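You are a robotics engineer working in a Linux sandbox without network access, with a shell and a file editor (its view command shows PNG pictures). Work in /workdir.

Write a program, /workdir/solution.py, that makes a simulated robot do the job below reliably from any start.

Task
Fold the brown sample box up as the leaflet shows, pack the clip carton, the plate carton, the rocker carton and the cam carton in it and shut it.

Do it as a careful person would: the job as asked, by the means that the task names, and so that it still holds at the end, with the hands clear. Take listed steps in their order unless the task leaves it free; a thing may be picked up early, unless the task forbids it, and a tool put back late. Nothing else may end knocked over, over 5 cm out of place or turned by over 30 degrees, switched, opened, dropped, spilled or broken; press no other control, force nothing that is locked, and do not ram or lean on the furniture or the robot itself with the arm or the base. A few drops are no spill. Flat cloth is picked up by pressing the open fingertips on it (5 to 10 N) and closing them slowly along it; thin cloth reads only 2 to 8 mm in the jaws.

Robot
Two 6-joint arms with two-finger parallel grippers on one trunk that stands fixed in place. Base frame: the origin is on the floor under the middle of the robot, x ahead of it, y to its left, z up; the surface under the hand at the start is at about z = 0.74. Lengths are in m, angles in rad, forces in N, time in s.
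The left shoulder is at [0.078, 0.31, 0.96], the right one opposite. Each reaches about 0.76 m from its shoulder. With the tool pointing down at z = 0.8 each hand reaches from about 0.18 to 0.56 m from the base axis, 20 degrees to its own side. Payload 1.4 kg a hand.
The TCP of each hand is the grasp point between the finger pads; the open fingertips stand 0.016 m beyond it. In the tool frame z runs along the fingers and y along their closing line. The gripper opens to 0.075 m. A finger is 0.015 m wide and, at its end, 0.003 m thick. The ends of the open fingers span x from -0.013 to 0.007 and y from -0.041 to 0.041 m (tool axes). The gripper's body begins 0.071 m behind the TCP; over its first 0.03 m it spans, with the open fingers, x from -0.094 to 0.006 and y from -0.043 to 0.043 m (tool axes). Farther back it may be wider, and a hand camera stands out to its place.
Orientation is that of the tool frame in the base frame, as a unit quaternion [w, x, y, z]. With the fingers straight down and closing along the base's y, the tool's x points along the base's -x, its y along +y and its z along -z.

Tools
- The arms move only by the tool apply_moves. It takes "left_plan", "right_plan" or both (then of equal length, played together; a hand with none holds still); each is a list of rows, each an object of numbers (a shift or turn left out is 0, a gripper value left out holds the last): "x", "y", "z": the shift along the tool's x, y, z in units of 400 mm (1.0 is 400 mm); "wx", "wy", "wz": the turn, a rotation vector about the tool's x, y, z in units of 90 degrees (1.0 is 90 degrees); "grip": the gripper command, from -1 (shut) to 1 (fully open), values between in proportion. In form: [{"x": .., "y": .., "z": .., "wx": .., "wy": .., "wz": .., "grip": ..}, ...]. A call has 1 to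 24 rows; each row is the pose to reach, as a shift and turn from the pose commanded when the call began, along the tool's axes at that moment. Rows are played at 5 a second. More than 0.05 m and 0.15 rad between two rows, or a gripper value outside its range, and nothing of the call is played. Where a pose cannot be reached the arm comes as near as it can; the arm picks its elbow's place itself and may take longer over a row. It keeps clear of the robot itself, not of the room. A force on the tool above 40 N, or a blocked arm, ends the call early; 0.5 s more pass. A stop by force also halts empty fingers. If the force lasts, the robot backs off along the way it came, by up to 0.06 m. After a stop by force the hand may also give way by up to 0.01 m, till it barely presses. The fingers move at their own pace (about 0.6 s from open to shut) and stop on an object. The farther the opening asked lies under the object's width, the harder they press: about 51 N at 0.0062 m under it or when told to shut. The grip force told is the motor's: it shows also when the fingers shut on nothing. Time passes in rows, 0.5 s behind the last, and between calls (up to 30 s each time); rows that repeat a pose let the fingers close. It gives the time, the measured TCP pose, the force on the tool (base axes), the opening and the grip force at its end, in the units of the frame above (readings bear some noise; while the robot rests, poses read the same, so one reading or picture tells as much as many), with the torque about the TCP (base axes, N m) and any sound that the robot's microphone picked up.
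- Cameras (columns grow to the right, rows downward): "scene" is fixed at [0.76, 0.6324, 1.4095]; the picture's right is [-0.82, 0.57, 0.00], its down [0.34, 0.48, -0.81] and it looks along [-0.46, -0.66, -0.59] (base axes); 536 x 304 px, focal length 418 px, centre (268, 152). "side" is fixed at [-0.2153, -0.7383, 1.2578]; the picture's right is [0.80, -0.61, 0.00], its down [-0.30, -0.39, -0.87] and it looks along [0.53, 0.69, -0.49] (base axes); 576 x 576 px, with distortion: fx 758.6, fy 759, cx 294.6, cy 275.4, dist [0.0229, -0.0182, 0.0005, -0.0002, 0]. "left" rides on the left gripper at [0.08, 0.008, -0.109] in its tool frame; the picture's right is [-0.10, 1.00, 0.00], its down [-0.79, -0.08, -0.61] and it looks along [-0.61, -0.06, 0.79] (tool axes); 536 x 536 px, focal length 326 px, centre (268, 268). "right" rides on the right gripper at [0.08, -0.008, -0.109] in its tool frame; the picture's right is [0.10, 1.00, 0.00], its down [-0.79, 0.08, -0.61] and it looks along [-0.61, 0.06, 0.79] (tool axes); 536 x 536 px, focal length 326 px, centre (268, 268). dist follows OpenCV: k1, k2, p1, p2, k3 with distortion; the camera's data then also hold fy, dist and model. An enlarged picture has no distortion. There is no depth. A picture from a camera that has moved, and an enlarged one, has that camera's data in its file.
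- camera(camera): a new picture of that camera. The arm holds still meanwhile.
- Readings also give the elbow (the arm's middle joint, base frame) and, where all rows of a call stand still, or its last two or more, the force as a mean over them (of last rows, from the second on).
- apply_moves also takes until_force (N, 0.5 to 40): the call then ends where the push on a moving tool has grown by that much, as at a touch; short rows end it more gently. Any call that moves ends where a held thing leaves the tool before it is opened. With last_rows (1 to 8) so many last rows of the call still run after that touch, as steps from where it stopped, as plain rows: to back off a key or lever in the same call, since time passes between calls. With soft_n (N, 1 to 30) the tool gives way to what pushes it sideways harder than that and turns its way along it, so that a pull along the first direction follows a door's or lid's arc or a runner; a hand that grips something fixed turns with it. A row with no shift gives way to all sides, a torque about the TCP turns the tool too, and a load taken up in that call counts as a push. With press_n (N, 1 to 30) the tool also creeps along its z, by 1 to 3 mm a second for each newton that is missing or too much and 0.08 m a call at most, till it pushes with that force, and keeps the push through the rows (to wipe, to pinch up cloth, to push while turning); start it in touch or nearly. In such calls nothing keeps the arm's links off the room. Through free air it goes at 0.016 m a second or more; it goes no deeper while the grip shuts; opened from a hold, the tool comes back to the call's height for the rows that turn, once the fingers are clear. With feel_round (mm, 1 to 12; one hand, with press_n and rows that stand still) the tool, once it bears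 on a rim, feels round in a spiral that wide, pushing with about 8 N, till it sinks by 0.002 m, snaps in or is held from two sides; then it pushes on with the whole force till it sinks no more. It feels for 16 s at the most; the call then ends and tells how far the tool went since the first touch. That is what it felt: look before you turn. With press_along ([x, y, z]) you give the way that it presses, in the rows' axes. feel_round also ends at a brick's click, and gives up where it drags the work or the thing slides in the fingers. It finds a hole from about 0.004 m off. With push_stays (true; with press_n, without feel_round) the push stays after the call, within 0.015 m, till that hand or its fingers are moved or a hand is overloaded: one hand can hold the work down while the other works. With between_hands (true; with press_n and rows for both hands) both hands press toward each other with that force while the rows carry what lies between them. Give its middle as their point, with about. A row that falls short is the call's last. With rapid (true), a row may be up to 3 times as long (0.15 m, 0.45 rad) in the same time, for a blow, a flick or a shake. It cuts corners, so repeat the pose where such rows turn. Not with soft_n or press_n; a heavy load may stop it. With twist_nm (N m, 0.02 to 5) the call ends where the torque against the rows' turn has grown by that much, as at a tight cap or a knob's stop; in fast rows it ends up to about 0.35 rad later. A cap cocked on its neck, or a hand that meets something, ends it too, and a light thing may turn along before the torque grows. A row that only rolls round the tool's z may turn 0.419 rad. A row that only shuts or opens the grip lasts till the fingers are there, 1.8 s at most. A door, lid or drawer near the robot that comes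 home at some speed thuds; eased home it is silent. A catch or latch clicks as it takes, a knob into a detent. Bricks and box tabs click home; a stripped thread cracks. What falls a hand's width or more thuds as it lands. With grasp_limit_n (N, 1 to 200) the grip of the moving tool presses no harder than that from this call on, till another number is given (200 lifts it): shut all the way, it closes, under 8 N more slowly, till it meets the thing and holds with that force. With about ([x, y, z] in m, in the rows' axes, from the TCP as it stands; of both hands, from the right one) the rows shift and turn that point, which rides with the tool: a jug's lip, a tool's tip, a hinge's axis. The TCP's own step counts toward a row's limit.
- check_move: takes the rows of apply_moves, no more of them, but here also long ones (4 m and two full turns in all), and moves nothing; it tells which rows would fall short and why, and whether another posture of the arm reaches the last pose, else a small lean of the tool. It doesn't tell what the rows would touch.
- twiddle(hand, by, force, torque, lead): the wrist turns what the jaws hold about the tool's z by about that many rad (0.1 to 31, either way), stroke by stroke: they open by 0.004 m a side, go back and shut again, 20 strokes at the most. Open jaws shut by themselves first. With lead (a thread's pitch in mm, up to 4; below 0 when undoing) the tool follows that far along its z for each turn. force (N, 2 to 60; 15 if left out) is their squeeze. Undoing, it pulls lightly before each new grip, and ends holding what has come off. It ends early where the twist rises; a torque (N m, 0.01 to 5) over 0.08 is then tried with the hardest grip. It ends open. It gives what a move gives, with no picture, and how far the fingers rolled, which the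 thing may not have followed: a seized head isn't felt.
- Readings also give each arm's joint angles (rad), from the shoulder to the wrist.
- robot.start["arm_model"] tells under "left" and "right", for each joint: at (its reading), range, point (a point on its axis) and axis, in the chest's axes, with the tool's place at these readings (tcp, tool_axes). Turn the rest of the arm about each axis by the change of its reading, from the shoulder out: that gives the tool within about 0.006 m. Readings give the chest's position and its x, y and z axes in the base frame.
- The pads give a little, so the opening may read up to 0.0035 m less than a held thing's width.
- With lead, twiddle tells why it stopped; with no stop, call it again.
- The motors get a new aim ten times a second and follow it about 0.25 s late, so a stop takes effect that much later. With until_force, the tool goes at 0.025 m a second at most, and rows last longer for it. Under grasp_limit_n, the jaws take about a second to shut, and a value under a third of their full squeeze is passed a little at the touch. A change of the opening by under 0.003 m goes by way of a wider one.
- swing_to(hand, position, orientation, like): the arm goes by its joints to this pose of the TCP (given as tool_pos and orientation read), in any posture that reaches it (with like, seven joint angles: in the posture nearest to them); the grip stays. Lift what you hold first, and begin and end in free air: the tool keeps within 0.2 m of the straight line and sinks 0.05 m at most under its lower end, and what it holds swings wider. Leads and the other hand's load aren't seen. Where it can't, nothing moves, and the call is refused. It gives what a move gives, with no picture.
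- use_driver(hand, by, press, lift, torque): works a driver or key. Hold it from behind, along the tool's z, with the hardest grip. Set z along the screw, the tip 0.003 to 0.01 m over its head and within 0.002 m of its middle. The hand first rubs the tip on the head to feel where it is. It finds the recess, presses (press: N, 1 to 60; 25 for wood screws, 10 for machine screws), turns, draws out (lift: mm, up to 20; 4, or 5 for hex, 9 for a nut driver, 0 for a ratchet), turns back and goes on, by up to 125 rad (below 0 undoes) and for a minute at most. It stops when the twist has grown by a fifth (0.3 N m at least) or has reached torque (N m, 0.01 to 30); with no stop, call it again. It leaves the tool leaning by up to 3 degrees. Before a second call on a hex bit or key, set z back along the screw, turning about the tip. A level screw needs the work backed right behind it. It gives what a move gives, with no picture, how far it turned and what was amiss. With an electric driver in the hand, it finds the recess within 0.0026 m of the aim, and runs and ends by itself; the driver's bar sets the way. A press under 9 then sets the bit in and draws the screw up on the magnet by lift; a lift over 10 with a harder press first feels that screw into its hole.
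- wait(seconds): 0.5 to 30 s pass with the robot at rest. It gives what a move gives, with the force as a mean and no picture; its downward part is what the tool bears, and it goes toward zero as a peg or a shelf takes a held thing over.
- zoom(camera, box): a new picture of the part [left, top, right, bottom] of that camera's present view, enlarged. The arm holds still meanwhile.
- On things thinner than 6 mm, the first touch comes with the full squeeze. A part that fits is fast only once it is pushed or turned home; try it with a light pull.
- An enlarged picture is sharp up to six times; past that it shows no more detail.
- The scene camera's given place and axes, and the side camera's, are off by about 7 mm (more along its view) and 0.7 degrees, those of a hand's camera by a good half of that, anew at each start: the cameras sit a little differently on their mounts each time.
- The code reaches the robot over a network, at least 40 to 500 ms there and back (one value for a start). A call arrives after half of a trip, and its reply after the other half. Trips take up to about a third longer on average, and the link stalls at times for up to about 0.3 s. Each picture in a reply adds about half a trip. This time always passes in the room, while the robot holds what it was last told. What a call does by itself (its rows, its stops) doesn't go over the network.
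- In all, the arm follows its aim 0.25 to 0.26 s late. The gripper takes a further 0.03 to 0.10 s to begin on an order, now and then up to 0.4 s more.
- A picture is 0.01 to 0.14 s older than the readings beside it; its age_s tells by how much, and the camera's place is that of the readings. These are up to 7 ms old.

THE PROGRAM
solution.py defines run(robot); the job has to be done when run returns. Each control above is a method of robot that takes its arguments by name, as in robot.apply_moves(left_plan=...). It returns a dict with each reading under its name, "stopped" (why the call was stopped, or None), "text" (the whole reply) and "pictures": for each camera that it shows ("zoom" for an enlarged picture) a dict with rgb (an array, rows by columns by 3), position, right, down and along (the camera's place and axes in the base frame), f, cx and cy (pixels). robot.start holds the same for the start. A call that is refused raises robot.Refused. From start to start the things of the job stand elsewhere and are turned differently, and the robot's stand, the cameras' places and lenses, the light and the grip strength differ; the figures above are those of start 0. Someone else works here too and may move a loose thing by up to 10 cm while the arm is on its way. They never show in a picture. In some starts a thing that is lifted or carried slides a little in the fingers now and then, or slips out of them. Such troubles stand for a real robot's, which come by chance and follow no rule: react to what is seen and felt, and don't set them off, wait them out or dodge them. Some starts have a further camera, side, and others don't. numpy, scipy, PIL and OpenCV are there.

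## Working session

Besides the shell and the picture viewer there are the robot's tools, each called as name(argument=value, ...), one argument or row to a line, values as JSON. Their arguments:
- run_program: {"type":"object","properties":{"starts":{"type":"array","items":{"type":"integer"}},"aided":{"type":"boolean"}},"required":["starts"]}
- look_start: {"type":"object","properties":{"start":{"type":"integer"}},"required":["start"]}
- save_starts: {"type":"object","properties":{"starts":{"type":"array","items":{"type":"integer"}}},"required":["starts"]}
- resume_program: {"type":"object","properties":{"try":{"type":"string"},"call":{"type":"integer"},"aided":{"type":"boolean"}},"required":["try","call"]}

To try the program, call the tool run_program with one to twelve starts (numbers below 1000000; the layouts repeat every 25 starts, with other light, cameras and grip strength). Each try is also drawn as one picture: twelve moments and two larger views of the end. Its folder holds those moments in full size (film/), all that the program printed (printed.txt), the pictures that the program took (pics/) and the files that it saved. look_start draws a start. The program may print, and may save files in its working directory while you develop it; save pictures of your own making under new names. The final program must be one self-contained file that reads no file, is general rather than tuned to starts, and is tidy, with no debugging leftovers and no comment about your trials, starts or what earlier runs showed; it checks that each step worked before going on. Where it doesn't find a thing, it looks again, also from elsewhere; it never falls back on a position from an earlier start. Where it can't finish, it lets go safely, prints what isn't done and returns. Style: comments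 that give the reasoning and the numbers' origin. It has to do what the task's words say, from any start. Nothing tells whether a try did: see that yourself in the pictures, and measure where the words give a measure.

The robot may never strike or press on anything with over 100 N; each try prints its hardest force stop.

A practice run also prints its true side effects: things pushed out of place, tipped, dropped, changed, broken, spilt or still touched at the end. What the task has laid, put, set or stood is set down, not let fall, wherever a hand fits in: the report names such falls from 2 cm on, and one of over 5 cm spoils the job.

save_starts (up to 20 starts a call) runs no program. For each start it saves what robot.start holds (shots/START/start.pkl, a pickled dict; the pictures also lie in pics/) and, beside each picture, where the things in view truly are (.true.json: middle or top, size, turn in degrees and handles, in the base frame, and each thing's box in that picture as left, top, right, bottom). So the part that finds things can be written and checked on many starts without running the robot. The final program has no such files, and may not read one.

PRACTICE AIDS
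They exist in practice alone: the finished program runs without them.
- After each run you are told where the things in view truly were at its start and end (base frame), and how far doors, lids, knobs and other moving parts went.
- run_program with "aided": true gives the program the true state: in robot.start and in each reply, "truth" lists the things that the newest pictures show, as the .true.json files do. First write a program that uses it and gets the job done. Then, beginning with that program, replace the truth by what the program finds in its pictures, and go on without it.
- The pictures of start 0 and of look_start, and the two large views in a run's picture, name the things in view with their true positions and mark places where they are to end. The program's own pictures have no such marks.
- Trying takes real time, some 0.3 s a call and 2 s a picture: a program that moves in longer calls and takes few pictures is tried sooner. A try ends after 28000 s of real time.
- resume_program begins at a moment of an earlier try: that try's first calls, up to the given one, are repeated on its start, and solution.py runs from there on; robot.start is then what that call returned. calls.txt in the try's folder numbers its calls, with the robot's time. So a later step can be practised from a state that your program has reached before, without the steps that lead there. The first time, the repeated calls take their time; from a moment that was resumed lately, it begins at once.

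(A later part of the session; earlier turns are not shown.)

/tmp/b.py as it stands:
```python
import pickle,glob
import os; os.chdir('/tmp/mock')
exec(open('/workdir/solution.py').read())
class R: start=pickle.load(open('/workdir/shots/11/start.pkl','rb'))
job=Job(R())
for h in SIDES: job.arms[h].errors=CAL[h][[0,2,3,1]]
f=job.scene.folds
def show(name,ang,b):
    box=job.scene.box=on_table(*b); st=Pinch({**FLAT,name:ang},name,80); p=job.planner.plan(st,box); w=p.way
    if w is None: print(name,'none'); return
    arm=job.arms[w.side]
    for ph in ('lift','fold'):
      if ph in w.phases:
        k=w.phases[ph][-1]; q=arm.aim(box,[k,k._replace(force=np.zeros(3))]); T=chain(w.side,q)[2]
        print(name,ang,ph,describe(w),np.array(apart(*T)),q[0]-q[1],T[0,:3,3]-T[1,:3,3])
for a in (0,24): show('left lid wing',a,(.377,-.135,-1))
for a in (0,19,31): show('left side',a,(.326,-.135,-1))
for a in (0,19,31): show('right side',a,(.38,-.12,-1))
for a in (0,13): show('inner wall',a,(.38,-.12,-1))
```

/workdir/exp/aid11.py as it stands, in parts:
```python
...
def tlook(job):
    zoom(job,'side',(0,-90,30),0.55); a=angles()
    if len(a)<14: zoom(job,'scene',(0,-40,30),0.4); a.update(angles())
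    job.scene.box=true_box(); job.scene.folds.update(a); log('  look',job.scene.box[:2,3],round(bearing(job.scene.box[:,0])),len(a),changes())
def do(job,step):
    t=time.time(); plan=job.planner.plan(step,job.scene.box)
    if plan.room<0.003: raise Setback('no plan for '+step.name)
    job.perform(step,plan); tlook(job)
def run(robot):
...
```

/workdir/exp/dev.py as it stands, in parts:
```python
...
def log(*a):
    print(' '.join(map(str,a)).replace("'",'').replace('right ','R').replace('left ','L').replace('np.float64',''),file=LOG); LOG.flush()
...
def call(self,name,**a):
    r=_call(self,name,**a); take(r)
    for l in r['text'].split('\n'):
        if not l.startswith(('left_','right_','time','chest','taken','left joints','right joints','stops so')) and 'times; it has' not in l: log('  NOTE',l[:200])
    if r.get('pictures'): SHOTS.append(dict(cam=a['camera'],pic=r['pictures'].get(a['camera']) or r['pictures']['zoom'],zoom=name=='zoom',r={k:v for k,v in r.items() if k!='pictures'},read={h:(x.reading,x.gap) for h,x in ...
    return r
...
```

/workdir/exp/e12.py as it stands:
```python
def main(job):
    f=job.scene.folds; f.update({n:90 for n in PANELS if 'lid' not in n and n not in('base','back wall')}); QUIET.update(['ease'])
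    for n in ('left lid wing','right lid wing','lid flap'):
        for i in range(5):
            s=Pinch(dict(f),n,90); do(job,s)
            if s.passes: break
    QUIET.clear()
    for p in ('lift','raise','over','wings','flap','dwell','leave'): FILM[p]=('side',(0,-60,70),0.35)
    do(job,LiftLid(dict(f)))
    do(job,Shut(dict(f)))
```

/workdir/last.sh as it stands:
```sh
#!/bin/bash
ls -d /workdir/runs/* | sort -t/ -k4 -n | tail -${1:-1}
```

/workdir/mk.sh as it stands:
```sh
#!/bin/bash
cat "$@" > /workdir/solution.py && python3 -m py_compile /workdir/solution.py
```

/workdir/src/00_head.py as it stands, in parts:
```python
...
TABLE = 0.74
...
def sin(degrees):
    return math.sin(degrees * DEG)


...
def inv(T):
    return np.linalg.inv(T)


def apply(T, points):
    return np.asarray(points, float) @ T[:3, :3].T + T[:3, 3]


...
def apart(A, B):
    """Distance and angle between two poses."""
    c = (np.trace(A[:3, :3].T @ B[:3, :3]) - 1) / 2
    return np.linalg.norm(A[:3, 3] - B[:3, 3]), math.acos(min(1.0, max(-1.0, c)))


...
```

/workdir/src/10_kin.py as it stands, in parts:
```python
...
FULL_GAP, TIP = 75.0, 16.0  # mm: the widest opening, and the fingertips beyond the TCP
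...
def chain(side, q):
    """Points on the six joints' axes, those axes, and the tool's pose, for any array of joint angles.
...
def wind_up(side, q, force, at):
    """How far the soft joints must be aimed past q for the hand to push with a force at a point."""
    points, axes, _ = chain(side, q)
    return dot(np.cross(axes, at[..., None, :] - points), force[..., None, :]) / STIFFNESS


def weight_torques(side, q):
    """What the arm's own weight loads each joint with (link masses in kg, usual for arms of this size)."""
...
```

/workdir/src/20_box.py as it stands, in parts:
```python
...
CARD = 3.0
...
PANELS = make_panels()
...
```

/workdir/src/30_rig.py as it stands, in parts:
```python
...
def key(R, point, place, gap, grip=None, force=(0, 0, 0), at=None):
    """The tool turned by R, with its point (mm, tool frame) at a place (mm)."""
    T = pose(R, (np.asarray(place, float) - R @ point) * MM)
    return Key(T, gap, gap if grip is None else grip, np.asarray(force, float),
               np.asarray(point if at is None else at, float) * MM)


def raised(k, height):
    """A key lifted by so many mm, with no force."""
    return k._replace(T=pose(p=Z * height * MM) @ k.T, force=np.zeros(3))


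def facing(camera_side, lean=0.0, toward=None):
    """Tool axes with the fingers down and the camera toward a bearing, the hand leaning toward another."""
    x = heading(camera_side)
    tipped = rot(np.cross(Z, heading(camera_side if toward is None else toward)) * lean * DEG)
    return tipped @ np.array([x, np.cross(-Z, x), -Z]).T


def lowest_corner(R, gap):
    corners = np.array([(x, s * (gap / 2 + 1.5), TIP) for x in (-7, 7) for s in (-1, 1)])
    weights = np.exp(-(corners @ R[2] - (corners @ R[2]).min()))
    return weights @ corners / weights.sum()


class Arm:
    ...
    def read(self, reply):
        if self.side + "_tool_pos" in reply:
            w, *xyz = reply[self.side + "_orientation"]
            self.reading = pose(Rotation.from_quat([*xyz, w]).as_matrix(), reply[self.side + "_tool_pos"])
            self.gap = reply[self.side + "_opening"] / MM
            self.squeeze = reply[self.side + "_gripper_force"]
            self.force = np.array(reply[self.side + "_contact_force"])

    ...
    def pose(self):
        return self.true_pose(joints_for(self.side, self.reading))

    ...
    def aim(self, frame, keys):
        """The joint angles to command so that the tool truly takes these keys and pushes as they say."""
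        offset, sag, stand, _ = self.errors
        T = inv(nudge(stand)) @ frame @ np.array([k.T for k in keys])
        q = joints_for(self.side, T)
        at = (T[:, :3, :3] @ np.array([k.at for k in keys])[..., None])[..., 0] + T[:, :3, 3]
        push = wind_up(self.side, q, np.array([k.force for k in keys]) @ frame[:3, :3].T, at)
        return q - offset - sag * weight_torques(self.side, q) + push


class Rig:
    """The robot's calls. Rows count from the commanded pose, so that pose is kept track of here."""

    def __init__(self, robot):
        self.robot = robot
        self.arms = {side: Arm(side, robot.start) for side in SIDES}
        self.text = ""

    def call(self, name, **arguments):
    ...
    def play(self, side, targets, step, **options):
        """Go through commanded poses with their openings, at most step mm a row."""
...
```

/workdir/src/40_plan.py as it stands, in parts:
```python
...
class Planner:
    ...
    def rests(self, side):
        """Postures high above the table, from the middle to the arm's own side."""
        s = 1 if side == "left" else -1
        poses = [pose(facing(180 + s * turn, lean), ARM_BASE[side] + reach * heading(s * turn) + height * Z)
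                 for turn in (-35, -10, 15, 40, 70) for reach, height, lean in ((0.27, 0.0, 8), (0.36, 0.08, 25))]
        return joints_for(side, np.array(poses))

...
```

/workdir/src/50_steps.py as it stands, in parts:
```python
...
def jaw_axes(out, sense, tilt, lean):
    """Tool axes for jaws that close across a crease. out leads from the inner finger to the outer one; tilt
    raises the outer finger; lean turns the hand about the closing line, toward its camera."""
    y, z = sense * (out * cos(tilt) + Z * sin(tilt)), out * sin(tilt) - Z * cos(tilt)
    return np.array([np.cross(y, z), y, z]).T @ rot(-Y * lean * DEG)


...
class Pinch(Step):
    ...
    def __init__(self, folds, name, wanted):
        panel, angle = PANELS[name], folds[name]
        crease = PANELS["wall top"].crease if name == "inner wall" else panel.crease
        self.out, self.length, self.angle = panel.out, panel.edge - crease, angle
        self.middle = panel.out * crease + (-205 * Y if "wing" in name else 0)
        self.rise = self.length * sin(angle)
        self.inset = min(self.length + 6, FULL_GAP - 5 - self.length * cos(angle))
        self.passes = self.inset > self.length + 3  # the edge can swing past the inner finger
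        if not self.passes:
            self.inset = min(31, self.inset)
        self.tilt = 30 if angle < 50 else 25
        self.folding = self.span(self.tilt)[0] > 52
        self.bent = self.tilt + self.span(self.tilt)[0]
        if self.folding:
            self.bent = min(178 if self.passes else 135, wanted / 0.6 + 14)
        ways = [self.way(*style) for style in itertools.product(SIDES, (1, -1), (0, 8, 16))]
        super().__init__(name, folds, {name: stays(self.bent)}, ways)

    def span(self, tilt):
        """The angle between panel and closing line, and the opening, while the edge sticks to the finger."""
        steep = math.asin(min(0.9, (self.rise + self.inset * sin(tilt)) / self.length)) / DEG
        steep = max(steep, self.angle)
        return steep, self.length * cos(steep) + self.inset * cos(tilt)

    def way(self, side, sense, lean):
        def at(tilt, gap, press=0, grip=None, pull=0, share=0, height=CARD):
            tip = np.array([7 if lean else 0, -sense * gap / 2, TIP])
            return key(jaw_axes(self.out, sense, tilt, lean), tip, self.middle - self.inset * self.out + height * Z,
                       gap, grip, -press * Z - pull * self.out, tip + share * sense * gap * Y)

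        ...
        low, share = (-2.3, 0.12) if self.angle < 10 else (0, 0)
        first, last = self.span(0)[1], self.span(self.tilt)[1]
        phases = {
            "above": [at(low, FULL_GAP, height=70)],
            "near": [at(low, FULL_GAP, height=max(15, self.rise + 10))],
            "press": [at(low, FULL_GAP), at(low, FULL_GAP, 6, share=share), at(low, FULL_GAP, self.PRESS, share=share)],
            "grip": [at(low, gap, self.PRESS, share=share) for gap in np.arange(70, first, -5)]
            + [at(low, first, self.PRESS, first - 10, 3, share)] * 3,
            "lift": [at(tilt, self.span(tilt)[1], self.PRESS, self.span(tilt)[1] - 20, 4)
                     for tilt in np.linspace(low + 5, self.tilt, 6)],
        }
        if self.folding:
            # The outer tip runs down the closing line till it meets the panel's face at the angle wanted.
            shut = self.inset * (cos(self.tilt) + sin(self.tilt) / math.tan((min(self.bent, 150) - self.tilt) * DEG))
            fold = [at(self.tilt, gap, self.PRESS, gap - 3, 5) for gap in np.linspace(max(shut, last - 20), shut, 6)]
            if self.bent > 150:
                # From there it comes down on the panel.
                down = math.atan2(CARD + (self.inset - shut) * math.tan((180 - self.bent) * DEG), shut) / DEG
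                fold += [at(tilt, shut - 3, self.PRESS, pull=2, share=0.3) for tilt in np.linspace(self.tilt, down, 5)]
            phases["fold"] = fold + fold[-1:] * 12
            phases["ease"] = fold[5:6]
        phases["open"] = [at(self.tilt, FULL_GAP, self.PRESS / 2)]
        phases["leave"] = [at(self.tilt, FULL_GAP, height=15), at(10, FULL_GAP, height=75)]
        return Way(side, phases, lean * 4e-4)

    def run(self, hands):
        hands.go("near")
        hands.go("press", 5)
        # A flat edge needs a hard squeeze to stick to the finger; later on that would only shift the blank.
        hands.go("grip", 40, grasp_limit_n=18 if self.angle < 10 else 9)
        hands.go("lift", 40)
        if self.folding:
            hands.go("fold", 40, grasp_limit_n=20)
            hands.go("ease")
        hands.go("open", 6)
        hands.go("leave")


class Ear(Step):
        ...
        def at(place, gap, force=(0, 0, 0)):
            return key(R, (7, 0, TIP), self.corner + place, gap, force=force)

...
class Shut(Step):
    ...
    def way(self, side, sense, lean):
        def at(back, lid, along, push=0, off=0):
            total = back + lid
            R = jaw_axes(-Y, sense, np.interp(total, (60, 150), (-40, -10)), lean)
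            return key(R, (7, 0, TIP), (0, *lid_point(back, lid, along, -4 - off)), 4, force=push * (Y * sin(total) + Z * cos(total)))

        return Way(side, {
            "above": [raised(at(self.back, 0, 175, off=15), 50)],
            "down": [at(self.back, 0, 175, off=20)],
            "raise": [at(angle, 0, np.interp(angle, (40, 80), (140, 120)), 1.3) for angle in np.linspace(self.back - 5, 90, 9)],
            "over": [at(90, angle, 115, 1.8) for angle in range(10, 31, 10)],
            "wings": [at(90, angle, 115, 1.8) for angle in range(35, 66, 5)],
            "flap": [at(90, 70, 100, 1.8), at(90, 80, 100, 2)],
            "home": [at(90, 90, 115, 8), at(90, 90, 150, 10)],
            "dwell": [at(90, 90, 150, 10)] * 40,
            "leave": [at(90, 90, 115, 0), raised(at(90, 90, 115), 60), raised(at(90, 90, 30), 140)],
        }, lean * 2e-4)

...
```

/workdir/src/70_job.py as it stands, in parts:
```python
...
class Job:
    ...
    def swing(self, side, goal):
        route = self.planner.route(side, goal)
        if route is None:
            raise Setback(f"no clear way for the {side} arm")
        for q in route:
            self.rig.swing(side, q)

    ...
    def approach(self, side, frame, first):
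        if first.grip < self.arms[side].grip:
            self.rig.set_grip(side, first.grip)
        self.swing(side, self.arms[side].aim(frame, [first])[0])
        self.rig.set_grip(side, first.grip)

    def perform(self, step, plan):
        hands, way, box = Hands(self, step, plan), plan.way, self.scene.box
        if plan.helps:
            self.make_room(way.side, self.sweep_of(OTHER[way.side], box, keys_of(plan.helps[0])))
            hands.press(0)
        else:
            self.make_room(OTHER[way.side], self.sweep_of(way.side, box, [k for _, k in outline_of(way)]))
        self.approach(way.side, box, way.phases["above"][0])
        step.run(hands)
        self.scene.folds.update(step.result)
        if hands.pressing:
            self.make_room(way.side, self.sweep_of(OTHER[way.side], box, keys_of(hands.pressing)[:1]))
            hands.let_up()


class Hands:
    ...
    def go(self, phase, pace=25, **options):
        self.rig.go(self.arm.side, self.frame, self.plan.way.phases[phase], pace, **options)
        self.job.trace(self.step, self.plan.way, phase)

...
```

```bash
cd /workdir && python3 - <<'E'
s=open('src/30_rig.py').read()
s=s.replace('''        return q - offset - sag * weight_torques(self.side, q) + push
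''','''        # The robot counts itself as blocked where the command lies about 0.15 m or 0.5 rad off; stay under that.
        wound = inv(T) @ chain(self.side, q + push)[2]
        excess = np.maximum(np.linalg.norm(wound[:, :3, 3], axis=1) / 0.125,
                            Rotation.from_matrix(wound[:, :3, :3]).magnitude() / 0.43)
        return q - offset - sag * weight_torques(self.side, q) + push / np.maximum(excess, 1)[:, None]
''')
open('src/30_rig.py','w').write(s)
s=open('src/50_steps.py').read()
s=s.replace('''        self.tilt = 30 if angle < 50 else 25
''','''        self.tilt = 30 if self.rise + self.inset * sin(25) < 0.85 * self.length else 25
''')
open('src/50_steps.py','w').write(s)
E
./mk.sh src/*.py exp/dev.py exp/aid11.py exp/e12.py && python3 mock.py 11 "{}" "(0.377,-0.135,-1)" | tail -2
```

```text
199s Shut lid room 31 Rcam 167 lean 44>-120 x1 | Lcam 180 lean 22>90 x0
cpu 1.0155024528503418
```

resume_program(
  try="034_start11",
  call=200,
  aided=true,
)

```text
start 11: the program ran to its end; ended at 489 s after 23 calls; force stops 0; side effects: sample box left dust is still touched; picture: runs/037_start11/film.png
truly, at the start (base frame, m): brown sample box middle [0.326, -0.135, 0.741], turned 179.0 degrees; clip carton middle [0.424, 0.205, 0.75], turned -6.0 degrees; brown sample box inside top [0.326, -0.136, 0.743], turned 179.0 degrees; plate carton middle [0.568, 0.138, 0.75], turned 155.0 degrees; rocker carton middle [0.296, 0.133, 0.75], turned -175.0 degrees; cam carton middle [0.393, 0.101, 0.75], turned -72.0 degrees; brown sample box right front ear middle [0.228, -0.032, 0.741], turned to -0.0 degrees (shut 90.0, open 0.0); rocker middle [0.405, 0.303, 0.747], turned -84.0 degrees; brown sample box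 front wall middle [0.327, -0.035, 0.741], turned to -0.0 degrees (shut 90.0, open 0.0); brown sample box wall top middle [0.328, -0.01, 0.741], turned to -0.0 degrees (shut 90.0, open 0.0); dimmer knob middle [0.33, 0.35, 0.747], turned -90.0 degrees; brown sample box right side middle [0.227, -0.134, 0.741], turned to 0.0 degrees (shut 90.0, open 0.0); brown sample box inner wall middle [0.328, 0.016, 0.741], turned to 0.0 degrees (shut 90.0, open 0.0); rocker middle [0.405, 0.359, 0.747], turned -94.0 degrees; lamp lens middle [0.33, 0.41, 0.746], turned -90.0 degrees; rocker middle [0.405, 0.415, 0.747], turned -87.0 degrees
truly, at the end (base frame, m): brown sample box middle [0.368, -0.132, 0.742], turned 175.0 degrees; clip carton middle [0.424, 0.205, 0.75], turned -6.0 degrees; brown sample box inside top [0.368, -0.133, 0.743], turned 175.0 degrees; plate carton middle [0.568, 0.138, 0.75], turned 155.0 degrees; rocker carton middle [0.296, 0.133, 0.75], turned -175.0 degrees; cam carton middle [0.393, 0.101, 0.75], turned -72.0 degrees; brown sample box left lid wing middle [0.431, -0.334, 0.757], turned to 64.2 degrees (shut 90.0, open 0.0); brown sample box lid middle [0.352, -0.324, 0.741], turned to 0.0 degrees (shut 90.0, open 0.0); brown sample box lid flap middle [0.345, -0.414, 0.742], turned to 0.4 degrees (shut 90.0, open 0.0); brown sample box left back ear middle [0.413, -0.211, 0.764], turned to 84.4 degrees (shut 90.0, open 0.0); brown sample box back wall middle [0.36, -0.231, 0.741], turned to -0.0 degrees (shut 90.0, open 0.0); brown sample box right lid wing middle [0.263, -0.32, 0.742], turned to 0.5 degrees (shut 90.0, open 0.0); brown sample box right back ear middle [0.311, -0.2, 0.764], turned to 90.3 degrees (shut 90.0, open 0.0);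 brown sample box left side middle [0.445, -0.138, 0.764], turned to 88.7 degrees (shut 90.0, open 0.0); leaflet middle [0.632, -0.265, 0.873], turned -88.0 degrees; brown sample box right side middle [0.291, -0.126, 0.764], turned to 88.7 degrees (shut 90.0, open 0.0)
truly, parts that move: brown sample box right front ear turns from 90 (shut) to 0 (open) degrees: -0 at the start, -0 to 89.6 on the way, 89.6 at the end; brown sample box front wall turns from 90 (shut) to 0 (open) degrees: -0 at the start, -0 to 89.5 on the way, 89.5 at the end; brown sample box wall top turns from 90 (shut) to 0 (open) degrees: -0 at the start, -0 to 77.7 on the way, 77.7 at the end; brown sample box right side turns from 90 (shut) to 0 (open) degrees: 0 at the start, 0 to 88.8 on the way, 88.7 at the end; brown sample box inner wall turns from 90 (shut) to 0 (open) degrees: 0 at the start, 0 to 101.2 on the way, 101.2 at the end; brown sample box left side turns from 90 (shut) to 0 (open) degrees: 88.8 at the start, 88.7 to 88.8 on the way, 88.7 at the end; brown sample box left back ear turns from 90 (shut) to 0 (open) degrees: 84.5 at the start, 84.4 to 84.5 on the way, 84.4 at the end; brown sample box right back ear turns from 90 (shut) to 0 (open) degrees: 90.5 at the start, 90.3 to 90.5 on the way, 90.3 at the end
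```

```bash
cd /workdir && cat $(./last.sh)/log.txt
```

```text
  look [ 0.377 -0.135] -1 10 {wall top: 78, Rfront ear: 90, inner wall: 101, front wall: 90, Lside: 89, Rside: 89, Lback ear: 84, Rback ear: 90, Lfront ear: 90}
429s Pinch Llid wing room 22 Rcam 90 lean 2>-0 x79 |
   lift: err [-11.  -1.  -6.] gap 43/60 sq 0 F [ 3. -1. 19.] box [1. 0. 2.] -1 0 {Llid wing: 24}
   leave: err [-2.  0.  0.] gap 75/75 sq 0 F [-4.  2.  0.] box [-0. -0.  2.] -1 0 {}
  look [ 0.377 -0.135] -2 9 {}
450s Pinch Llid wing room 16 Rcam 90 lean 0>-180 x79 |
   lift: err [-7.  1. -1.] gap 48/48 sq 6 F [ 5. -0. 18.] box [-0. -0.  2.] 0 0 {Llid wing: 78}
  NOTE stopped in row 18 (Rhand): the arm was blocked (hand on something outside); the commanded pose is now the measured one
SETBACK stopped in row 18 (Rhand): the arm was blocked (hand on something outside); the commanded pose is now the measured one
```

```bash
cd /workdir && grep -B3 "NOTE stopped" runs/020_start11/log.txt runs/028_start11/log.txt | cut -c1-220; grep -h "fold:" runs/0[12]*/log.txt | cut -c1-150 | head -20
```

```text
runs/028_start11/log.txt-  look [ 0.38  -0.123] -1 10 {Rside: 81, Lside: 75}
runs/028_start11/log.txt-168s Pinch Lside room 29 Rcam -90 lean 0>-180 | 
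runs/028_start11/log.txt-   lift: err [-16.  -1.  -6.] gap 40/58 sq 0 F [ 3.  2. 21.] box [-0. -0.  1.] -1 0 {Lside: 133}
runs/028_start11/log.txt:  NOTE stopped in row 7 (Rhand): the arm was blocked (hand on something outside); the commanded pose is now the measured one
   fold: err [14.  2. -1.] gap 28/28 sq 3 F [-0. -0. 17.] box [-0.  1.  1.] -1 0 {Lside: 136, Lback ear: -4, Lfront ear: -4}
   fold: err [-15.  -1.  -0.] gap 29/28 sq 3 F [ 0.  1. 22.] box [-1.  1.  1.] 0 0 {Rside: 140, Rback ear: -13, Rfront ear: -13}
   fold: err [-16.  -1.  -6.] gap 38/58 sq 2 F [ 2.  0. 22.] box [1. 1. 1.] -1 0 {Lside: 135}
   fold: err [-4. -8. -5.] gap 22/24 sq 0 F [-2.  4. 21.] box [-0.  0.  2.] 0 0 {Rfront ear: 76, wall top: 12, inner wall: 139, Lfront ear: 76}
```

```bash
cd /workdir && sed -i 's/about 0.15 m or 0.5 rad off/about 0.12 m off/; s|axis=1) / 0.125,|axis=1) / 0.11,|' src/30_rig.py && python3 - <<'E'
s=open('/workdir/src/30_rig.py').read()
a=s.index('        wound = inv(T)'); b=s.index('        return q - offset - sag')
s=s[:a]+'''        excess = np.linalg.norm((chain(self.side, q + push)[2] - T)[:, :3, 3], axis=1) / 0.11
'''+s[b:]
open('/workdir/src/30_rig.py','w').write(s)
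E
./mk.sh src/*.py exp/dev.py exp/aid11.py exp/e12.py && python3 mock.py 11 "{}" "(0.377,-0.135,-1)" | tail -2
```

```text
196s Shut lid room 31 Rcam 167 lean 44>-120 x1 | Lcam 180 lean 22>90 x0
cpu 0.8885266780853271
```

resume_program(
  try="034_start11",
  call=200,
  aided=true,
)

```text
start 11: the program ran to its end; ended at 488 s after 23 calls; force stops 0; side effects: sample box left dust is still touched; picture: runs/038_start11/film.png
truly, at the start (base frame, m): brown sample box middle [0.326, -0.135, 0.741], turned 179.0 degrees; clip carton middle [0.424, 0.205, 0.75], turned -6.0 degrees; brown sample box inside top [0.326, -0.136, 0.743], turned 179.0 degrees; plate carton middle [0.568, 0.138, 0.75], turned 155.0 degrees; rocker carton middle [0.296, 0.133, 0.75], turned -175.0 degrees; cam carton middle [0.393, 0.101, 0.75], turned -72.0 degrees; brown sample box right front ear middle [0.228, -0.032, 0.741], turned to -0.0 degrees (shut 90.0, open 0.0); rocker middle [0.405, 0.303, 0.747], turned -84.0 degrees; brown sample box front wall middle [0.327, -0.035, 0.741], turned to -0.0 degrees (shut 90.0, open 0.0); brown sample box wall top middle [0.328, -0.01, 0.741], turned to -0.0 degrees (shut 90.0, open 0.0); dimmer knob middle [0.33, 0.35, 0.747], turned -90.0 degrees; brown sample box right side middle [0.227, -0.134, 0.741], turned to 0.0 degrees (shut 90.0, open 0.0); brown sample box inner wall middle [0.328, 0.016, 0.741], turned to 0.0 degrees (shut 90.0, open 0.0); rocker middle [0.405, 0.359, 0.747], turned -94.0 degrees; lamp lens middle [0.33, 0.41, 0.746], turned -90.0 degrees; rocker middle [0.405, 0.415, 0.747], turned -87.0 degrees
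truly, at the end (base frame, m): brown sample box middle [0.37, -0.132, 0.742], turned 175.0 degrees; clip carton middle [0.424, 0.205, 0.75], turned -6.0 degrees; brown sample box inside top [0.37, -0.133, 0.743], turned 175.0 degrees; plate carton middle [0.568, 0.138, 0.75], turned 155.0 degrees; rocker carton middle [0.296, 0.133, 0.75], turned -175.0 degrees; cam carton middle [0.393, 0.101, 0.75], turned -72.0 degrees; brown sample box left lid wing middle [0.433, -0.334, 0.757], turned to 65.1 degrees (shut 90.0, open 0.0); brown sample box lid middle [0.354, -0.324, 0.741], turned to 0.0 degrees (shut 90.0, open 0.0); brown sample box lid flap middle [0.347, -0.413, 0.742], turned to 0.3 degrees (shut 90.0, open 0.0); brown sample box left back ear middle [0.415, -0.211, 0.764], turned to 84.4 degrees (shut 90.0, open 0.0); brown sample box back wall middle [0.362, -0.231, 0.742], turned to -0.0 degrees (shut 90.0, open 0.0); brown sample box right lid wing middle [0.265, -0.32, 0.742], turned to 0.7 degrees (shut 90.0, open 0.0); brown sample box right back ear middle [0.313, -0.2, 0.765], turned to 90.3 degrees (shut 90.0, open 0.0); brown sample box left side middle [0.447, -0.138, 0.764], turned to 88.7 degrees (shut 90.0, open 0.0); leaflet middle [0.632, -0.265, 0.873], turned -88.0 degrees; brown sample box right side middle [0.293, -0.126, 0.764], turned to 88.7 degrees (shut 90.0, open 0.0)
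truly, parts that move: brown sample box right front ear turns from 90 (shut) to 0 (open) degrees: -0 at the start, -0 to 89.6 on the way, 89.6 at the end; brown sample box front wall turns from 90 (shut) to 0 (open) degrees: -0 at the start, -0 to 89.5 on the way, 89.5 at the end; brown sample box wall top turns from 90 (shut) to 0 (open) degrees: -0 at the start, -0 to 77.7 on the way, 77.7 at the end; brown sample box right side turns from 90 (shut) to 0 (open) degrees: 0 at the start, 0 to 88.8 on the way, 88.7 at the end; brown sample box inner wall turns from 90 (shut) to 0 (open) degrees: 0 at the start, 0 to 101.2 on the way, 101.2 at the end; brown sample box left side turns from 90 (shut) to 0 (open) degrees: 88.8 at the start, 88.7 to 88.8 on the way, 88.7 at the end; brown sample box left back ear turns from 90 (shut) to 0 (open) degrees: 84.5 at the start, 84.4 to 84.5 on the way, 84.4 at the end; brown sample box right back ear turns from 90 (shut) to 0 (open) degrees: 90.5 at the start, 90.3 to 90.5 on the way, 90.3 at the end
```

```bash
cd /workdir && cat $(./last.sh)/log.txt
```

```text
  look [ 0.377 -0.135] -1 10 {wall top: 78, Rfront ear: 90, inner wall: 101, front wall: 90, Lside: 89, Rside: 89, Lback ear: 84, Rback ear: 90, Lfront ear: 90}
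429s Pinch Llid wing room 22 Rcam 90 lean 2>-0 x79 |
   lift: err [-6. -0. -2.] gap 55/60 sq 6 F [ 2.  1. 18.] box [ 2. -1.  2.] 0 0 {Llid wing: 57}
   leave: err [-1. -0.  1.] gap 75/75 sq 0 F [-4.  1.  0.] box [1. 0. 2.] -1 0 {Llid wing: 24}
  look [ 0.378 -0.135] -2 9 {}
449s Pinch Llid wing room 16 Rcam 90 lean 0>-180 x79 |
   lift: err [-6. -0. -1.] gap 48/48 sq 5 F [-0. -1. 20.] box [-0. -0.  2.] 0 0 {Llid wing: 78}
  NOTE stopped in row 18 (Rhand): the arm was blocked (hand on something outside); the commanded pose is now the measured one
SETBACK stopped in row 18 (Rhand): the arm was blocked (hand on something outside); the commanded pose is now the measured one
```

```bash
cd /workdir && cat > exp/e13.py <<'E'
def main(job):
    f=job.scene.folds; f.update({n:90 for n in PANELS if 'lid' not in n and n not in('base','back wall')})
    job.swing('left',job.planner.rests('left')[5]); rig=job.rig; arm=job.arms['right']; B=job.scene.box
    for R,spot in ((jaw_axes(X,1,25,0),(30,-200)),(jaw_axes(-X,-1,30,0),(-30,-200)),(jaw_axes(-Y,-1,30,0),(-40,-210)),(facing(180,0),(60,-200))):
        k=key(R,lowest_corner(R,4),(*spot,CARD),4)
        try:
            job.approach('right',B,raised(k,50)); rig.go('right',B,[k])
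            q0=arm.aim(B,[k])[0]; at=apply(chain('right',q0)[2],k.at)
            for F in range(10,37,2):
                w=wind_up('right',q0,-F*Z,at); T=chain('right',q0+w)[2]
                try: rig.play('right',[(T,4)]*6,10)
                finally: last=(F,np.array(apart(T,arm.reading)),w,arm.force)
                good=last
        except Setback as e: log(e)
        log('good',*good); log('last',*last)
        try: rig.go('right',B,[raised(k,50)])
        except Setback as e: log(e)
E
./mk.sh src/*.py exp/dev.py exp/aid11.py exp/e13.py && python3 mock.py 11 "{}" "(0.377,-0.135,-1)" | tail -12
```

```text
good 36 [0. 0.] [ 0.     0.145  0.092  0.304  0.197 -0.062] [ 0.4 -0.2  0.4]
last 36 [0. 0.] [ 0.     0.145  0.092  0.304  0.197 -0.062] [ 0.4 -0.2  0.4]
good 36 [0. 0.] [ 0.     0.118  0.025 -0.504  0.07   0.085] [ 0.4 -0.2  0.4]
last 36 [0. 0.] [ 0.     0.118  0.025 -0.504  0.07   0.085] [ 0.4 -0.2  0.4]
good 36 [0. 0.] [ 0.     0.11   0.039 -0.252 -0.298  0.082] [ 0.4 -0.2  0.4]
last 36 [0. 0.] [ 0.     0.11   0.039 -0.252 -0.298  0.082] [ 0.4 -0.2  0.4]
good 36 [0. 0.] [ 0.     0.16   0.071 -0.184 -0.02   0.002] [ 0.4 -0.2  0.4]
last 36 [0. 0.] [ 0.     0.16   0.071 -0.184 -0.02   0.002] [ 0.4 -0.2  0.4]
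cpu 0.20952844619750977
```

resume_program(
  try="034_start11",
  call=200,
  aided=true,
)

```text
start 11: the program ran to its end; ended at 562 s after 78 calls; force stops 0; side effects: none; picture: runs/039_start11/film.png
truly, at the start (base frame, m): brown sample box middle [0.326, -0.135, 0.741], turned 179.0 degrees; clip carton middle [0.424, 0.205, 0.75], turned -6.0 degrees; brown sample box inside top [0.326, -0.136, 0.743], turned 179.0 degrees; plate carton middle [0.568, 0.138, 0.75], turned 155.0 degrees; rocker carton middle [0.296, 0.133, 0.75], turned -175.0 degrees; cam carton middle [0.393, 0.101, 0.75], turned -72.0 degrees; brown sample box right front ear middle [0.228, -0.032, 0.741], turned to -0.0 degrees (shut 90.0, open 0.0); rocker middle [0.405, 0.303, 0.747], turned -84.0 degrees; brown sample box front wall middle [0.327, -0.035, 0.741], turned to -0.0 degrees (shut 90.0, open 0.0); brown sample box wall top middle [0.328, -0.01, 0.741], turned to -0.0 degrees (shut 90.0, open 0.0); dimmer knob middle [0.33, 0.35, 0.747], turned -90.0 degrees; brown sample box right side middle [0.227, -0.134, 0.741], turned to 0.0 degrees (shut 90.0, open 0.0); brown sample box inner wall middle [0.328, 0.016, 0.741], turned to 0.0 degrees (shut 90.0, open 0.0); rocker middle [0.405, 0.359, 0.747], turned -94.0 degrees; lamp lens middle [0.33, 0.41, 0.746], turned -90.0 degrees; rocker middle [0.405, 0.415, 0.747], turned -87.0 degrees
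truly, at the end (base frame, m): brown sample box middle [0.359, -0.129, 0.742], turned 174.0 degrees; clip carton middle [0.424, 0.205, 0.75], turned -6.0 degrees; brown sample box inside top [0.359, -0.131, 0.743], turned 174.0 degrees; plate carton middle [0.568, 0.138, 0.75], turned 155.0 degrees; rocker carton middle [0.296, 0.133, 0.75], turned -175.0 degrees; cam carton middle [0.393, 0.101, 0.75], turned -72.0 degrees; brown sample box left lid wing middle [0.425, -0.334, 0.742], turned to -0.0 degrees (shut 90.0, open 0.0); brown sample box lid middle [0.337, -0.321, 0.742], turned to 0.0 degrees (shut 90.0, open 0.0); brown sample box left back ear middle [0.402, -0.21, 0.765], turned to 84.4 degrees (shut 90.0, open 0.0); brown sample box lid flap middle [0.327, -0.41, 0.742], turned to 0.4 degrees (shut 90.0, open 0.0); brown sample box back wall middle [0.348, -0.227, 0.742], turned to -0.0 degrees (shut 90.0, open 0.0); brown sample box right lid wing middle [0.248, -0.314, 0.742], turned to 0.5 degrees (shut 90.0, open 0.0); brown sample box right back ear middle [0.299, -0.196, 0.765], turned to 90.4 degrees (shut 90.0, open 0.0); brown sample box left side middle [0.435, -0.137, 0.764], turned to 88.6 degrees (shut 90.0, open 0.0); leaflet middle [0.632, -0.265, 0.873], turned -88.0 degrees; brown sample box right side middle [0.282, -0.12, 0.764], turned to 88.6 degrees (shut 90.0, open 0.0)
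truly, parts that move: brown sample box right front ear turns from 90 (shut) to 0 (open) degrees: -0 at the start, -0 to 89.6 on the way, 89.6 at the end; brown sample box front wall turns from 90 (shut) to 0 (open) degrees: -0 at the start, -0 to 89.5 on the way, 89.5 at the end; brown sample box wall top turns from 90 (shut) to 0 (open) degrees: -0 at the start, -0 to 77.7 on the way, 77.6 at the end; brown sample box right side turns from 90 (shut) to 0 (open) degrees: 0 at the start, 0 to 88.8 on the way, 88.6 at the end; brown sample box inner wall turns from 90 (shut) to 0 (open) degrees: 0 at the start, 0 to 101.4 on the way, 101.4 at the end; brown sample box left side turns from 90 (shut) to 0 (open) degrees: 88.8 at the start, 88.6 to 88.8 on the way, 88.6 at the end; brown sample box left back ear turns from 90 (shut) to 0 (open) degrees: 84.5 at the start, 84.4 to 84.5 on the way, 84.4 at the end; brown sample box right back ear turns from 90 (shut) to 0 (open) degrees: 90.5 at the start, 90.4 to 90.5 on the way, 90.4 at the end
```

```bash
cd /workdir && cat $(./last.sh)/log.txt | grep -v NOTE
```

```text
  look [ 0.377 -0.135] -1 10 {wall top: 78, Rfront ear: 90, inner wall: 101, front wall: 90, Lside: 89, Rside: 89, Lback ear: 84, Rback ear: 90, Lfront ear: 90}
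good 36 [0.155 0.541] [ 0.     0.145  0.092  0.304  0.197 -0.062] [-0.7 -0.5 31.5]
last 36 [0.155 0.541] [ 0.     0.145  0.092  0.304  0.197 -0.062] [-0.7 -0.5 31.5]
good 36 [0.112 0.367] [ 0.     0.118  0.025 -0.504  0.07   0.085] [ 0.  -1.2 35.5]
last 36 [0.112 0.367] [ 0.     0.118  0.025 -0.504  0.07   0.085] [ 0.  -1.2 35.5]
good 36 [0.077 0.312] [ 0.     0.11   0.039 -0.252 -0.298  0.082] [-0.7  0.3 35. ]
last 36 [0.077 0.312] [ 0.     0.11   0.039 -0.252 -0.298  0.082] [-0.7  0.3 35. ]
good 36 [0.072 0.044] [ 0.     0.16   0.071 -0.184 -0.02   0.002] [-0.8 -0.6 33.1]
last 36 [0.072 0.044] [ 0.     0.16   0.071 -0.184 -0.02   0.002] [-0.8 -0.6 33.1]
```

```bash
cd /workdir && tail -7 runs/038_start11/calls.txt; echo; tail -6 runs/028_start11/calls.txt;  echo; cat runs/020_start11/log.txt | tail -5 | cut -c1-250; grep -c . runs/03[0]_start11/log.txt; grep -A4 "Pinch .side" runs/030_start11/log.txt runs/029_start11/log.txt| cut -c1-200
```

```text
217 449.3 s zoom
218 450.5 s swing_to
219 451.5 s apply_moves
220 455.2 s apply_moves
221 457.4 s apply_moves
222 459.2 s apply_moves
223 488.0 s apply_moves

67 169.8 s swing_to
68 170.7 s apply_moves
69 175.7 s apply_moves
70 177.5 s apply_moves
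71 179.4 s apply_moves
72 182.0 s apply_moves

  OUT OF REACH left -0.20548243620562023
  NOTE left hand out of reach, approached as far as the arm can: row 1 (row 1: joint 4 at its end (1 is at the shoulder); short by 0.018 m and 0.017 rad)
  released inner wall 11.0 open 0.0747 0.0 F [2.8, -5.0, 6.5] box [  2. -11.   2.] 178.0 0 d 10.0 z 6.2 phi 31.0
{'right back ear': 1.2, 'right front ear': 1.4, 'wall top': 1.3, 'inner wall': 11.0, 'left back ear': 1.3, 'left front ear': 0.7}
  stopped: stopped in row 18 (left hand): the arm was blocked (hand on something outside); the commanded pose is now the measured one
60
runs/030_start11/log.txt:168s Pinch Lside room 29 Rcam -90 lean 0>-180 | 
runs/030_start11/log.txt-   lift: err [-16.  -0.  -6.] gap 38/58 sq 5 F [ 3.  2. 22.] box [-0. -0.  1.] -1 0 {Lside: 135}
runs/030_start11/log.txt-   fold: err [-16.  -1.  -6.] gap 38/58 sq 3 F [ 2.  1. 22.] box [-0. -0.  1.] -1 0 {Lback ear: -2, Lfront ear: -2}
runs/030_start11/log.txt-   dwell: err [-16.  -1.  -6.] gap 38/58 sq 3 F [ 2.  1. 22.] box [-0. -0.  1.] -1 0 {}
runs/030_start11/log.txt-   leave: err [-1.  1.  1.] gap 75/75 sq 0 F [-0. -0. -1.] box [-0. -0.  1.] -1 0 {Lside: 80}
--
runs/029_start11/log.txt:168s Pinch Lside room 29 Rcam -90 lean 0>-180 | 
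runs/029_start11/log.txt-   lift: err [-15.  -1.  -6.] gap 40/58 sq 0 F [ 3.  2. 22.] box [1. 1. 1.] -1 0 {Lside: 132}
runs/029_start11/log.txt-   fold: err [-16.  -1.  -6.] gap 38/58 sq 2 F [ 2.  0. 22.] box [1. 1. 1.] -1 0 {Lside: 135}
runs/029_start11/log.txt-   dwell: err [-16.  -1.  -6.] gap 38/58 sq 1 F [ 2.  1. 22.] box [-0. -0.  1.] -1 0 {}
runs/029_start11/log.txt-   leave: err [-0.  1.  1.] gap 75/75 sq 0 F [-5. -2. -0.] box [-0. -0.  1.] 0 0 {Lside: 80}
```

```bash
cd /workdir && ls runs/038_start11/film; python3 -c "
import cv2,glob,numpy as np
fs=sorted(glob.glob('runs/038_start11/film/*.png'))[-3:]
cv2.imwrite('v/m.png',np.hstack([cv2.resize(cv2.imread(f)[150:370,260:500],None,fx=2.2,fy=2.2,interpolation=cv2.INTER_CUBIC) for f in fs]))"
```

```text
00_428s.png
01_428s.png
02_429s.png
03_429s.png
04_429s.png
05_455s.png
06_455s.png
07_488s.png
08_488s.png
09_488s.png
10_488s.png
11_488s.png
```

View /workdir/v/m.png

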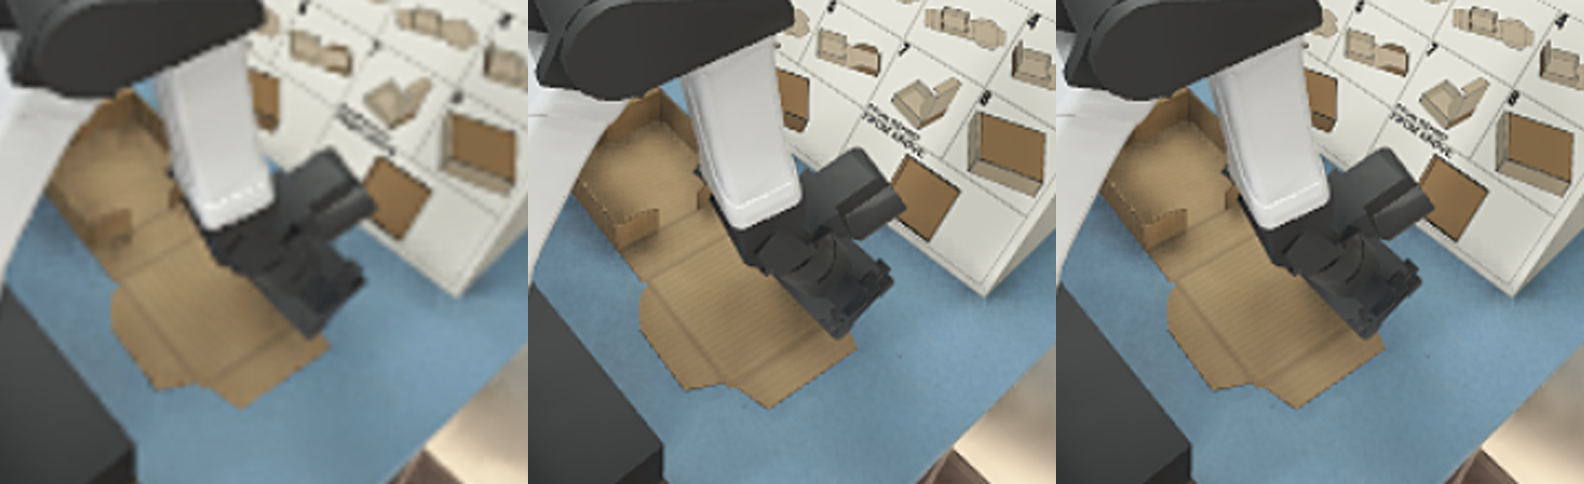

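```bash
cd /workdir && python3 - <<'E'
s=open('/workdir/src/30_rig.py').read()
a=s.index('        # The robot counts itself'); b=s.index('class Rig')
s=s[:a]+'''        return q - offset - sag * weight_torques(self.side, q) + push


'''+s[b:]
open('/workdir/src/30_rig.py','w').write(s)
s=open('/workdir/src/50_steps.py').read()
s=s.replace('phases["fold"] = fold + fold[-1:] * 12','phases["fold"] = fold').replace('''            hands.go("ease")''','''            hands.rig.call("wait", seconds=8)
            hands.go("ease")''').replace('''"dwell": [at(90, 90, 150, 10)] * 40''','''"dwell": [at(90, 90, 150, 10)] * 24''')
open('/workdir/src/50_steps.py','w').write(s)
s=open('/workdir/src/70_job.py').read()
s=s.replace('''    def perform(self, step, plan):''','''    def let_go(self):
        """After a stop: take the force off, open the jaws and lift the hands clear of the work."""
        low = [arm for arm in self.arms.values() if arm.pose[2, 3] < TABLE + 0.1]
        for arm in low:
            self.rig.play(arm.side, [(arm.reading, arm.grip)], 15)
        for arm in sorted(low, key=lambda arm: -arm.gap):
            gap = FULL_GAP if arm.gap > 6 else 12
            lifted = pose(p=Z * (TABLE + 0.1 - arm.pose[2, 3])) @ arm.command
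            self.rig.play(arm.side, [(arm.command, gap), (lifted, gap)], 12)

    def perform(self, step, plan):''')
open('/workdir/src/70_job.py','w').write(s)
s=open('/workdir/exp/aid11.py').read()
s=s.replace('''    job.perform(step,plan); tlook(job)''','''    try: job.perform(step,plan)
    except Setback as e: log('SETBACK',NOW[0],str(e)[:60]); job.let_go()
    tlook(job)''')
open('/workdir/exp/aid11.py','w').write(s)
E
./mk.sh src/*.py exp/dev.py exp/aid11.py exp/e12.py && python3 mock.py 11 "{}" "(0.377,-0.135,-1)" | tail -2
```

```text
186s Shut lid room 31 Rcam 167 lean 44>-120 x1 | Lcam 180 lean 22>90 x0
cpu 1.4064743518829346
```

resume_program(
  try="034_start11",
  call=200,
  aided=true,
)

```text
start 11: the program ran to its end; ended at 480 s after 33 calls; force stops 0; side effects: sample box left dust is still touched; picture: runs/040_start11/film.png
truly, at the start (base frame, m): brown sample box middle [0.326, -0.135, 0.741], turned 179.0 degrees; clip carton middle [0.424, 0.205, 0.75], turned -6.0 degrees; brown sample box inside top [0.326, -0.136, 0.743], turned 179.0 degrees; plate carton middle [0.568, 0.138, 0.75], turned 155.0 degrees; rocker carton middle [0.296, 0.133, 0.75], turned -175.0 degrees; cam carton middle [0.393, 0.101, 0.75], turned -72.0 degrees; brown sample box right front ear middle [0.228, -0.032, 0.741], turned to -0.0 degrees (shut 90.0, open 0.0); rocker middle [0.405, 0.303, 0.747], turned -84.0 degrees; brown sample box front wall middle [0.327, -0.035, 0.741], turned to -0.0 degrees (shut 90.0, open 0.0); brown sample box wall top middle [0.328, -0.01, 0.741], turned to -0.0 degrees (shut 90.0, open 0.0); dimmer knob middle [0.33, 0.35, 0.747], turned -90.0 degrees; brown sample box right side middle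 [0.227, -0.134, 0.741], turned to 0.0 degrees (shut 90.0, open 0.0); brown sample box inner wall middle [0.328, 0.016, 0.741], turned to 0.0 degrees (shut 90.0, open 0.0); rocker middle [0.405, 0.359, 0.747], turned -94.0 degrees; lamp lens middle [0.33, 0.41, 0.746], turned -90.0 degrees; rocker middle [0.405, 0.415, 0.747], turned -87.0 degrees
truly, at the end (base frame, m): brown sample box middle [0.364, -0.132, 0.742], turned 174.0 degrees; clip carton middle [0.424, 0.205, 0.75], turned -6.0 degrees; brown sample box inside top [0.364, -0.133, 0.743], turned 174.0 degrees; plate carton middle [0.568, 0.138, 0.75], turned 155.0 degrees; rocker carton middle [0.296, 0.133, 0.75], turned -175.0 degrees; cam carton middle [0.393, 0.101, 0.75], turned -72.0 degrees; brown sample box left lid wing middle [0.419, -0.334, 0.759], turned to 80.6 degrees (shut 90.0, open 0.0); brown sample box lid middle [0.345, -0.324, 0.742], turned to 0.0 degrees (shut 90.0, open 0.0); brown sample box lid flap middle [0.336, -0.413, 0.742], turned to 0.3 degrees (shut 90.0, open 0.0); brown sample box back wall middle [0.354, -0.23, 0.742], turned to -0.0 degrees (shut 90.0, open 0.0); brown sample box left back ear middle [0.408, -0.212, 0.765], turned to 84.4 degrees (shut 90.0, open 0.0); brown sample box right lid wing middle [0.256, -0.318, 0.742], turned to 0.7 degrees (shut 90.0, open 0.0); brown sample box right back ear middle [0.305, -0.199, 0.765], turned to 90.4 degrees (shut 90.0, open 0.0); brown sample box left side middle [0.44, -0.139, 0.764], turned to 88.7 degrees (shut 90.0, open 0.0); leaflet middle [0.632, -0.265, 0.873], turned -88.0 degrees; brown sample box right side middle [0.287, -0.124, 0.764], turned to 88.7 degrees (shut 90.0, open 0.0)
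truly, parts that move: brown sample box right front ear turns from 90 (shut) to 0 (open) degrees: -0 at the start, -0 to 89.6 on the way, 89.6 at the end; brown sample box front wall turns from 90 (shut) to 0 (open) degrees: -0 at the start, -0 to 89.5 on the way, 89.5 at the end; brown sample box wall top turns from 90 (shut) to 0 (open) degrees: -0 at the start, -0 to 77.7 on the way, 77.7 at the end; brown sample box right side turns from 90 (shut) to 0 (open) degrees: 0 at the start, 0 to 88.8 on the way, 88.7 at the end; brown sample box inner wall turns from 90 (shut) to 0 (open) degrees: 0 at the start, 0 to 101.2 on the way, 101.2 at the end; brown sample box left side turns from 90 (shut) to 0 (open) degrees: 88.8 at the start, 88.7 to 88.8 on the way, 88.7 at the end; brown sample box left back ear turns from 90 (shut) to 0 (open) degrees: 84.5 at the start, 84.4 to 84.5 on the way, 84.4 at the end; brown sample box right back ear turns from 90 (shut) to 0 (open) degrees: 90.5 at the start, 90.4 to 90.5 on the way, 90.4 at the end
```

```bash
cd /workdir && cat $(./last.sh)/log.txt | cut -c1-200
```

```text
  look [ 0.377 -0.135] -1 10 {wall top: 78, Rfront ear: 90, inner wall: 101, front wall: 90, Lside: 89, Rside: 89, Lback ear: 84, Rback ear: 90, Lfront ear: 90}
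429s Pinch Llid wing room 22 Rcam 90 lean 2>-0 x79 |
   lift: err [-12.  -1.  -6.] gap 43/60 sq 0 F [ 4.  0. 19.] box [1. 0. 2.] 0 0 {Llid wing: 24}
   leave: err [-1.  0.  0.] gap 75/75 sq 0 F [-3.  2.  0.] box [1. 0. 2.] -1 0 {}
  look [ 0.378 -0.135] -2 9 {}
450s Pinch Llid wing room 16 Rcam 90 lean 0>-180 x79 |
  NOTE stopped in row 6 (Rhand): the arm was blocked (hand on something outside); the commanded pose is now the measured one
SETBACK 461.3 stopped in row 6 (Rhand): the arm was blocked (hand on 
  look [ 0.374 -0.134] -3 9 {Llid wing: 31}
465s Pinch Llid wing room 19 Rcam 90 lean 0>-180 x79 |
   lift: err [-10.   1.  -3.] gap 41/46 sq 0 F [ 3. -1. 23.] box [0. 0. 2.] 0 0 {Llid wing: 89}
  NOTE stopped in row 6 (Rhand): the arm was blocked (hand on something outside); the commanded pose is now the measured one
SETBACK 478.9 stopped in row 6 (Rhand): the arm was blocked (hand on 
  NOTE stopped in row 1 (Rhand): the held thing Lthe tool; the commanded pose is now the measured one
SETBACK stopped in row 1 (Rhand): the held thing Lthe tool; the commanded pose is now the measured one
```

```bash
cd /workdir && python3 - <<'E'
s=open('/workdir/src/50_steps.py').read()
s=s.replace('self.span(tilt)[1] - 20, 4)','self.span(tilt)[1] - 20, 5 - 5 * tilt / self.tilt)').replace('gap - 3, 5) for gap','gap - 3) for gap').replace('pull=2, share=0.3','share=0.3')
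open('/workdir/src/50_steps.py','w').write(s)
s=open('/workdir/src/70_job.py').read()
a=s.index('        low = [arm'); b=s.index('    def perform')
s=s[:a]+'''        def gently(arm, T, gap):
            with contextlib.suppress(Setback):
                self.rig.play(arm.side, [(T, gap)], 12)

        low = [arm for arm in self.arms.values() if arm.pose[2, 3] < TABLE + 0.1]
        for arm in low:
            gently(arm, arm.reading, arm.grip)
        for arm in sorted(low, key=lambda arm: -arm.gap):
            gap = FULL_GAP if arm.gap > 6 else 12
            gently(arm, arm.command, gap)
            for _ in range(3):
                if arm.pose[2, 3] < TABLE + 0.08:
                    gently(arm, pose(p=Z * (TABLE + 0.11 - arm.pose[2, 3])) @ arm.command, gap)

'''+s[b:]
open('/workdir/src/70_job.py','w').write(s)
s=open('/workdir/src/00_head.py').read()
s='import contextlib\n'+s
open('/workdir/src/00_head.py','w').write(s)
E
./mk.sh src/*.py exp/dev.py exp/aid11.py exp/e12.py && python3 /tmp/b.py | head -3;  python3 mock.py 11 "{}" "(0.377,-0.135,-1)" | tail -2
```

```text
left lid wing 0 lift right cam 90 lean 2>-0 x79 [0.105 0.347] [ 0.     0.091  0.057  0.179  0.115 -0.047] [-0.089  0.005 -0.056]
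left lid wing 24 lift right cam 90 lean 0>-180 x79 [0.108 0.359] [ 0.     0.091  0.057  0.19   0.119 -0.047] [-0.092  0.006 -0.056]
left lid wing 24 fold right cam 90 lean 0>-180 x79 [0.112 0.381] [ 0.     0.091  0.056  0.212  0.126 -0.047] [-0.098  0.007 -0.054]
177s Shut lid room 31 Rcam 167 lean 44>-120 x1 | Lcam 180 lean 22>90 x0
cpu 1.02744722366333
```

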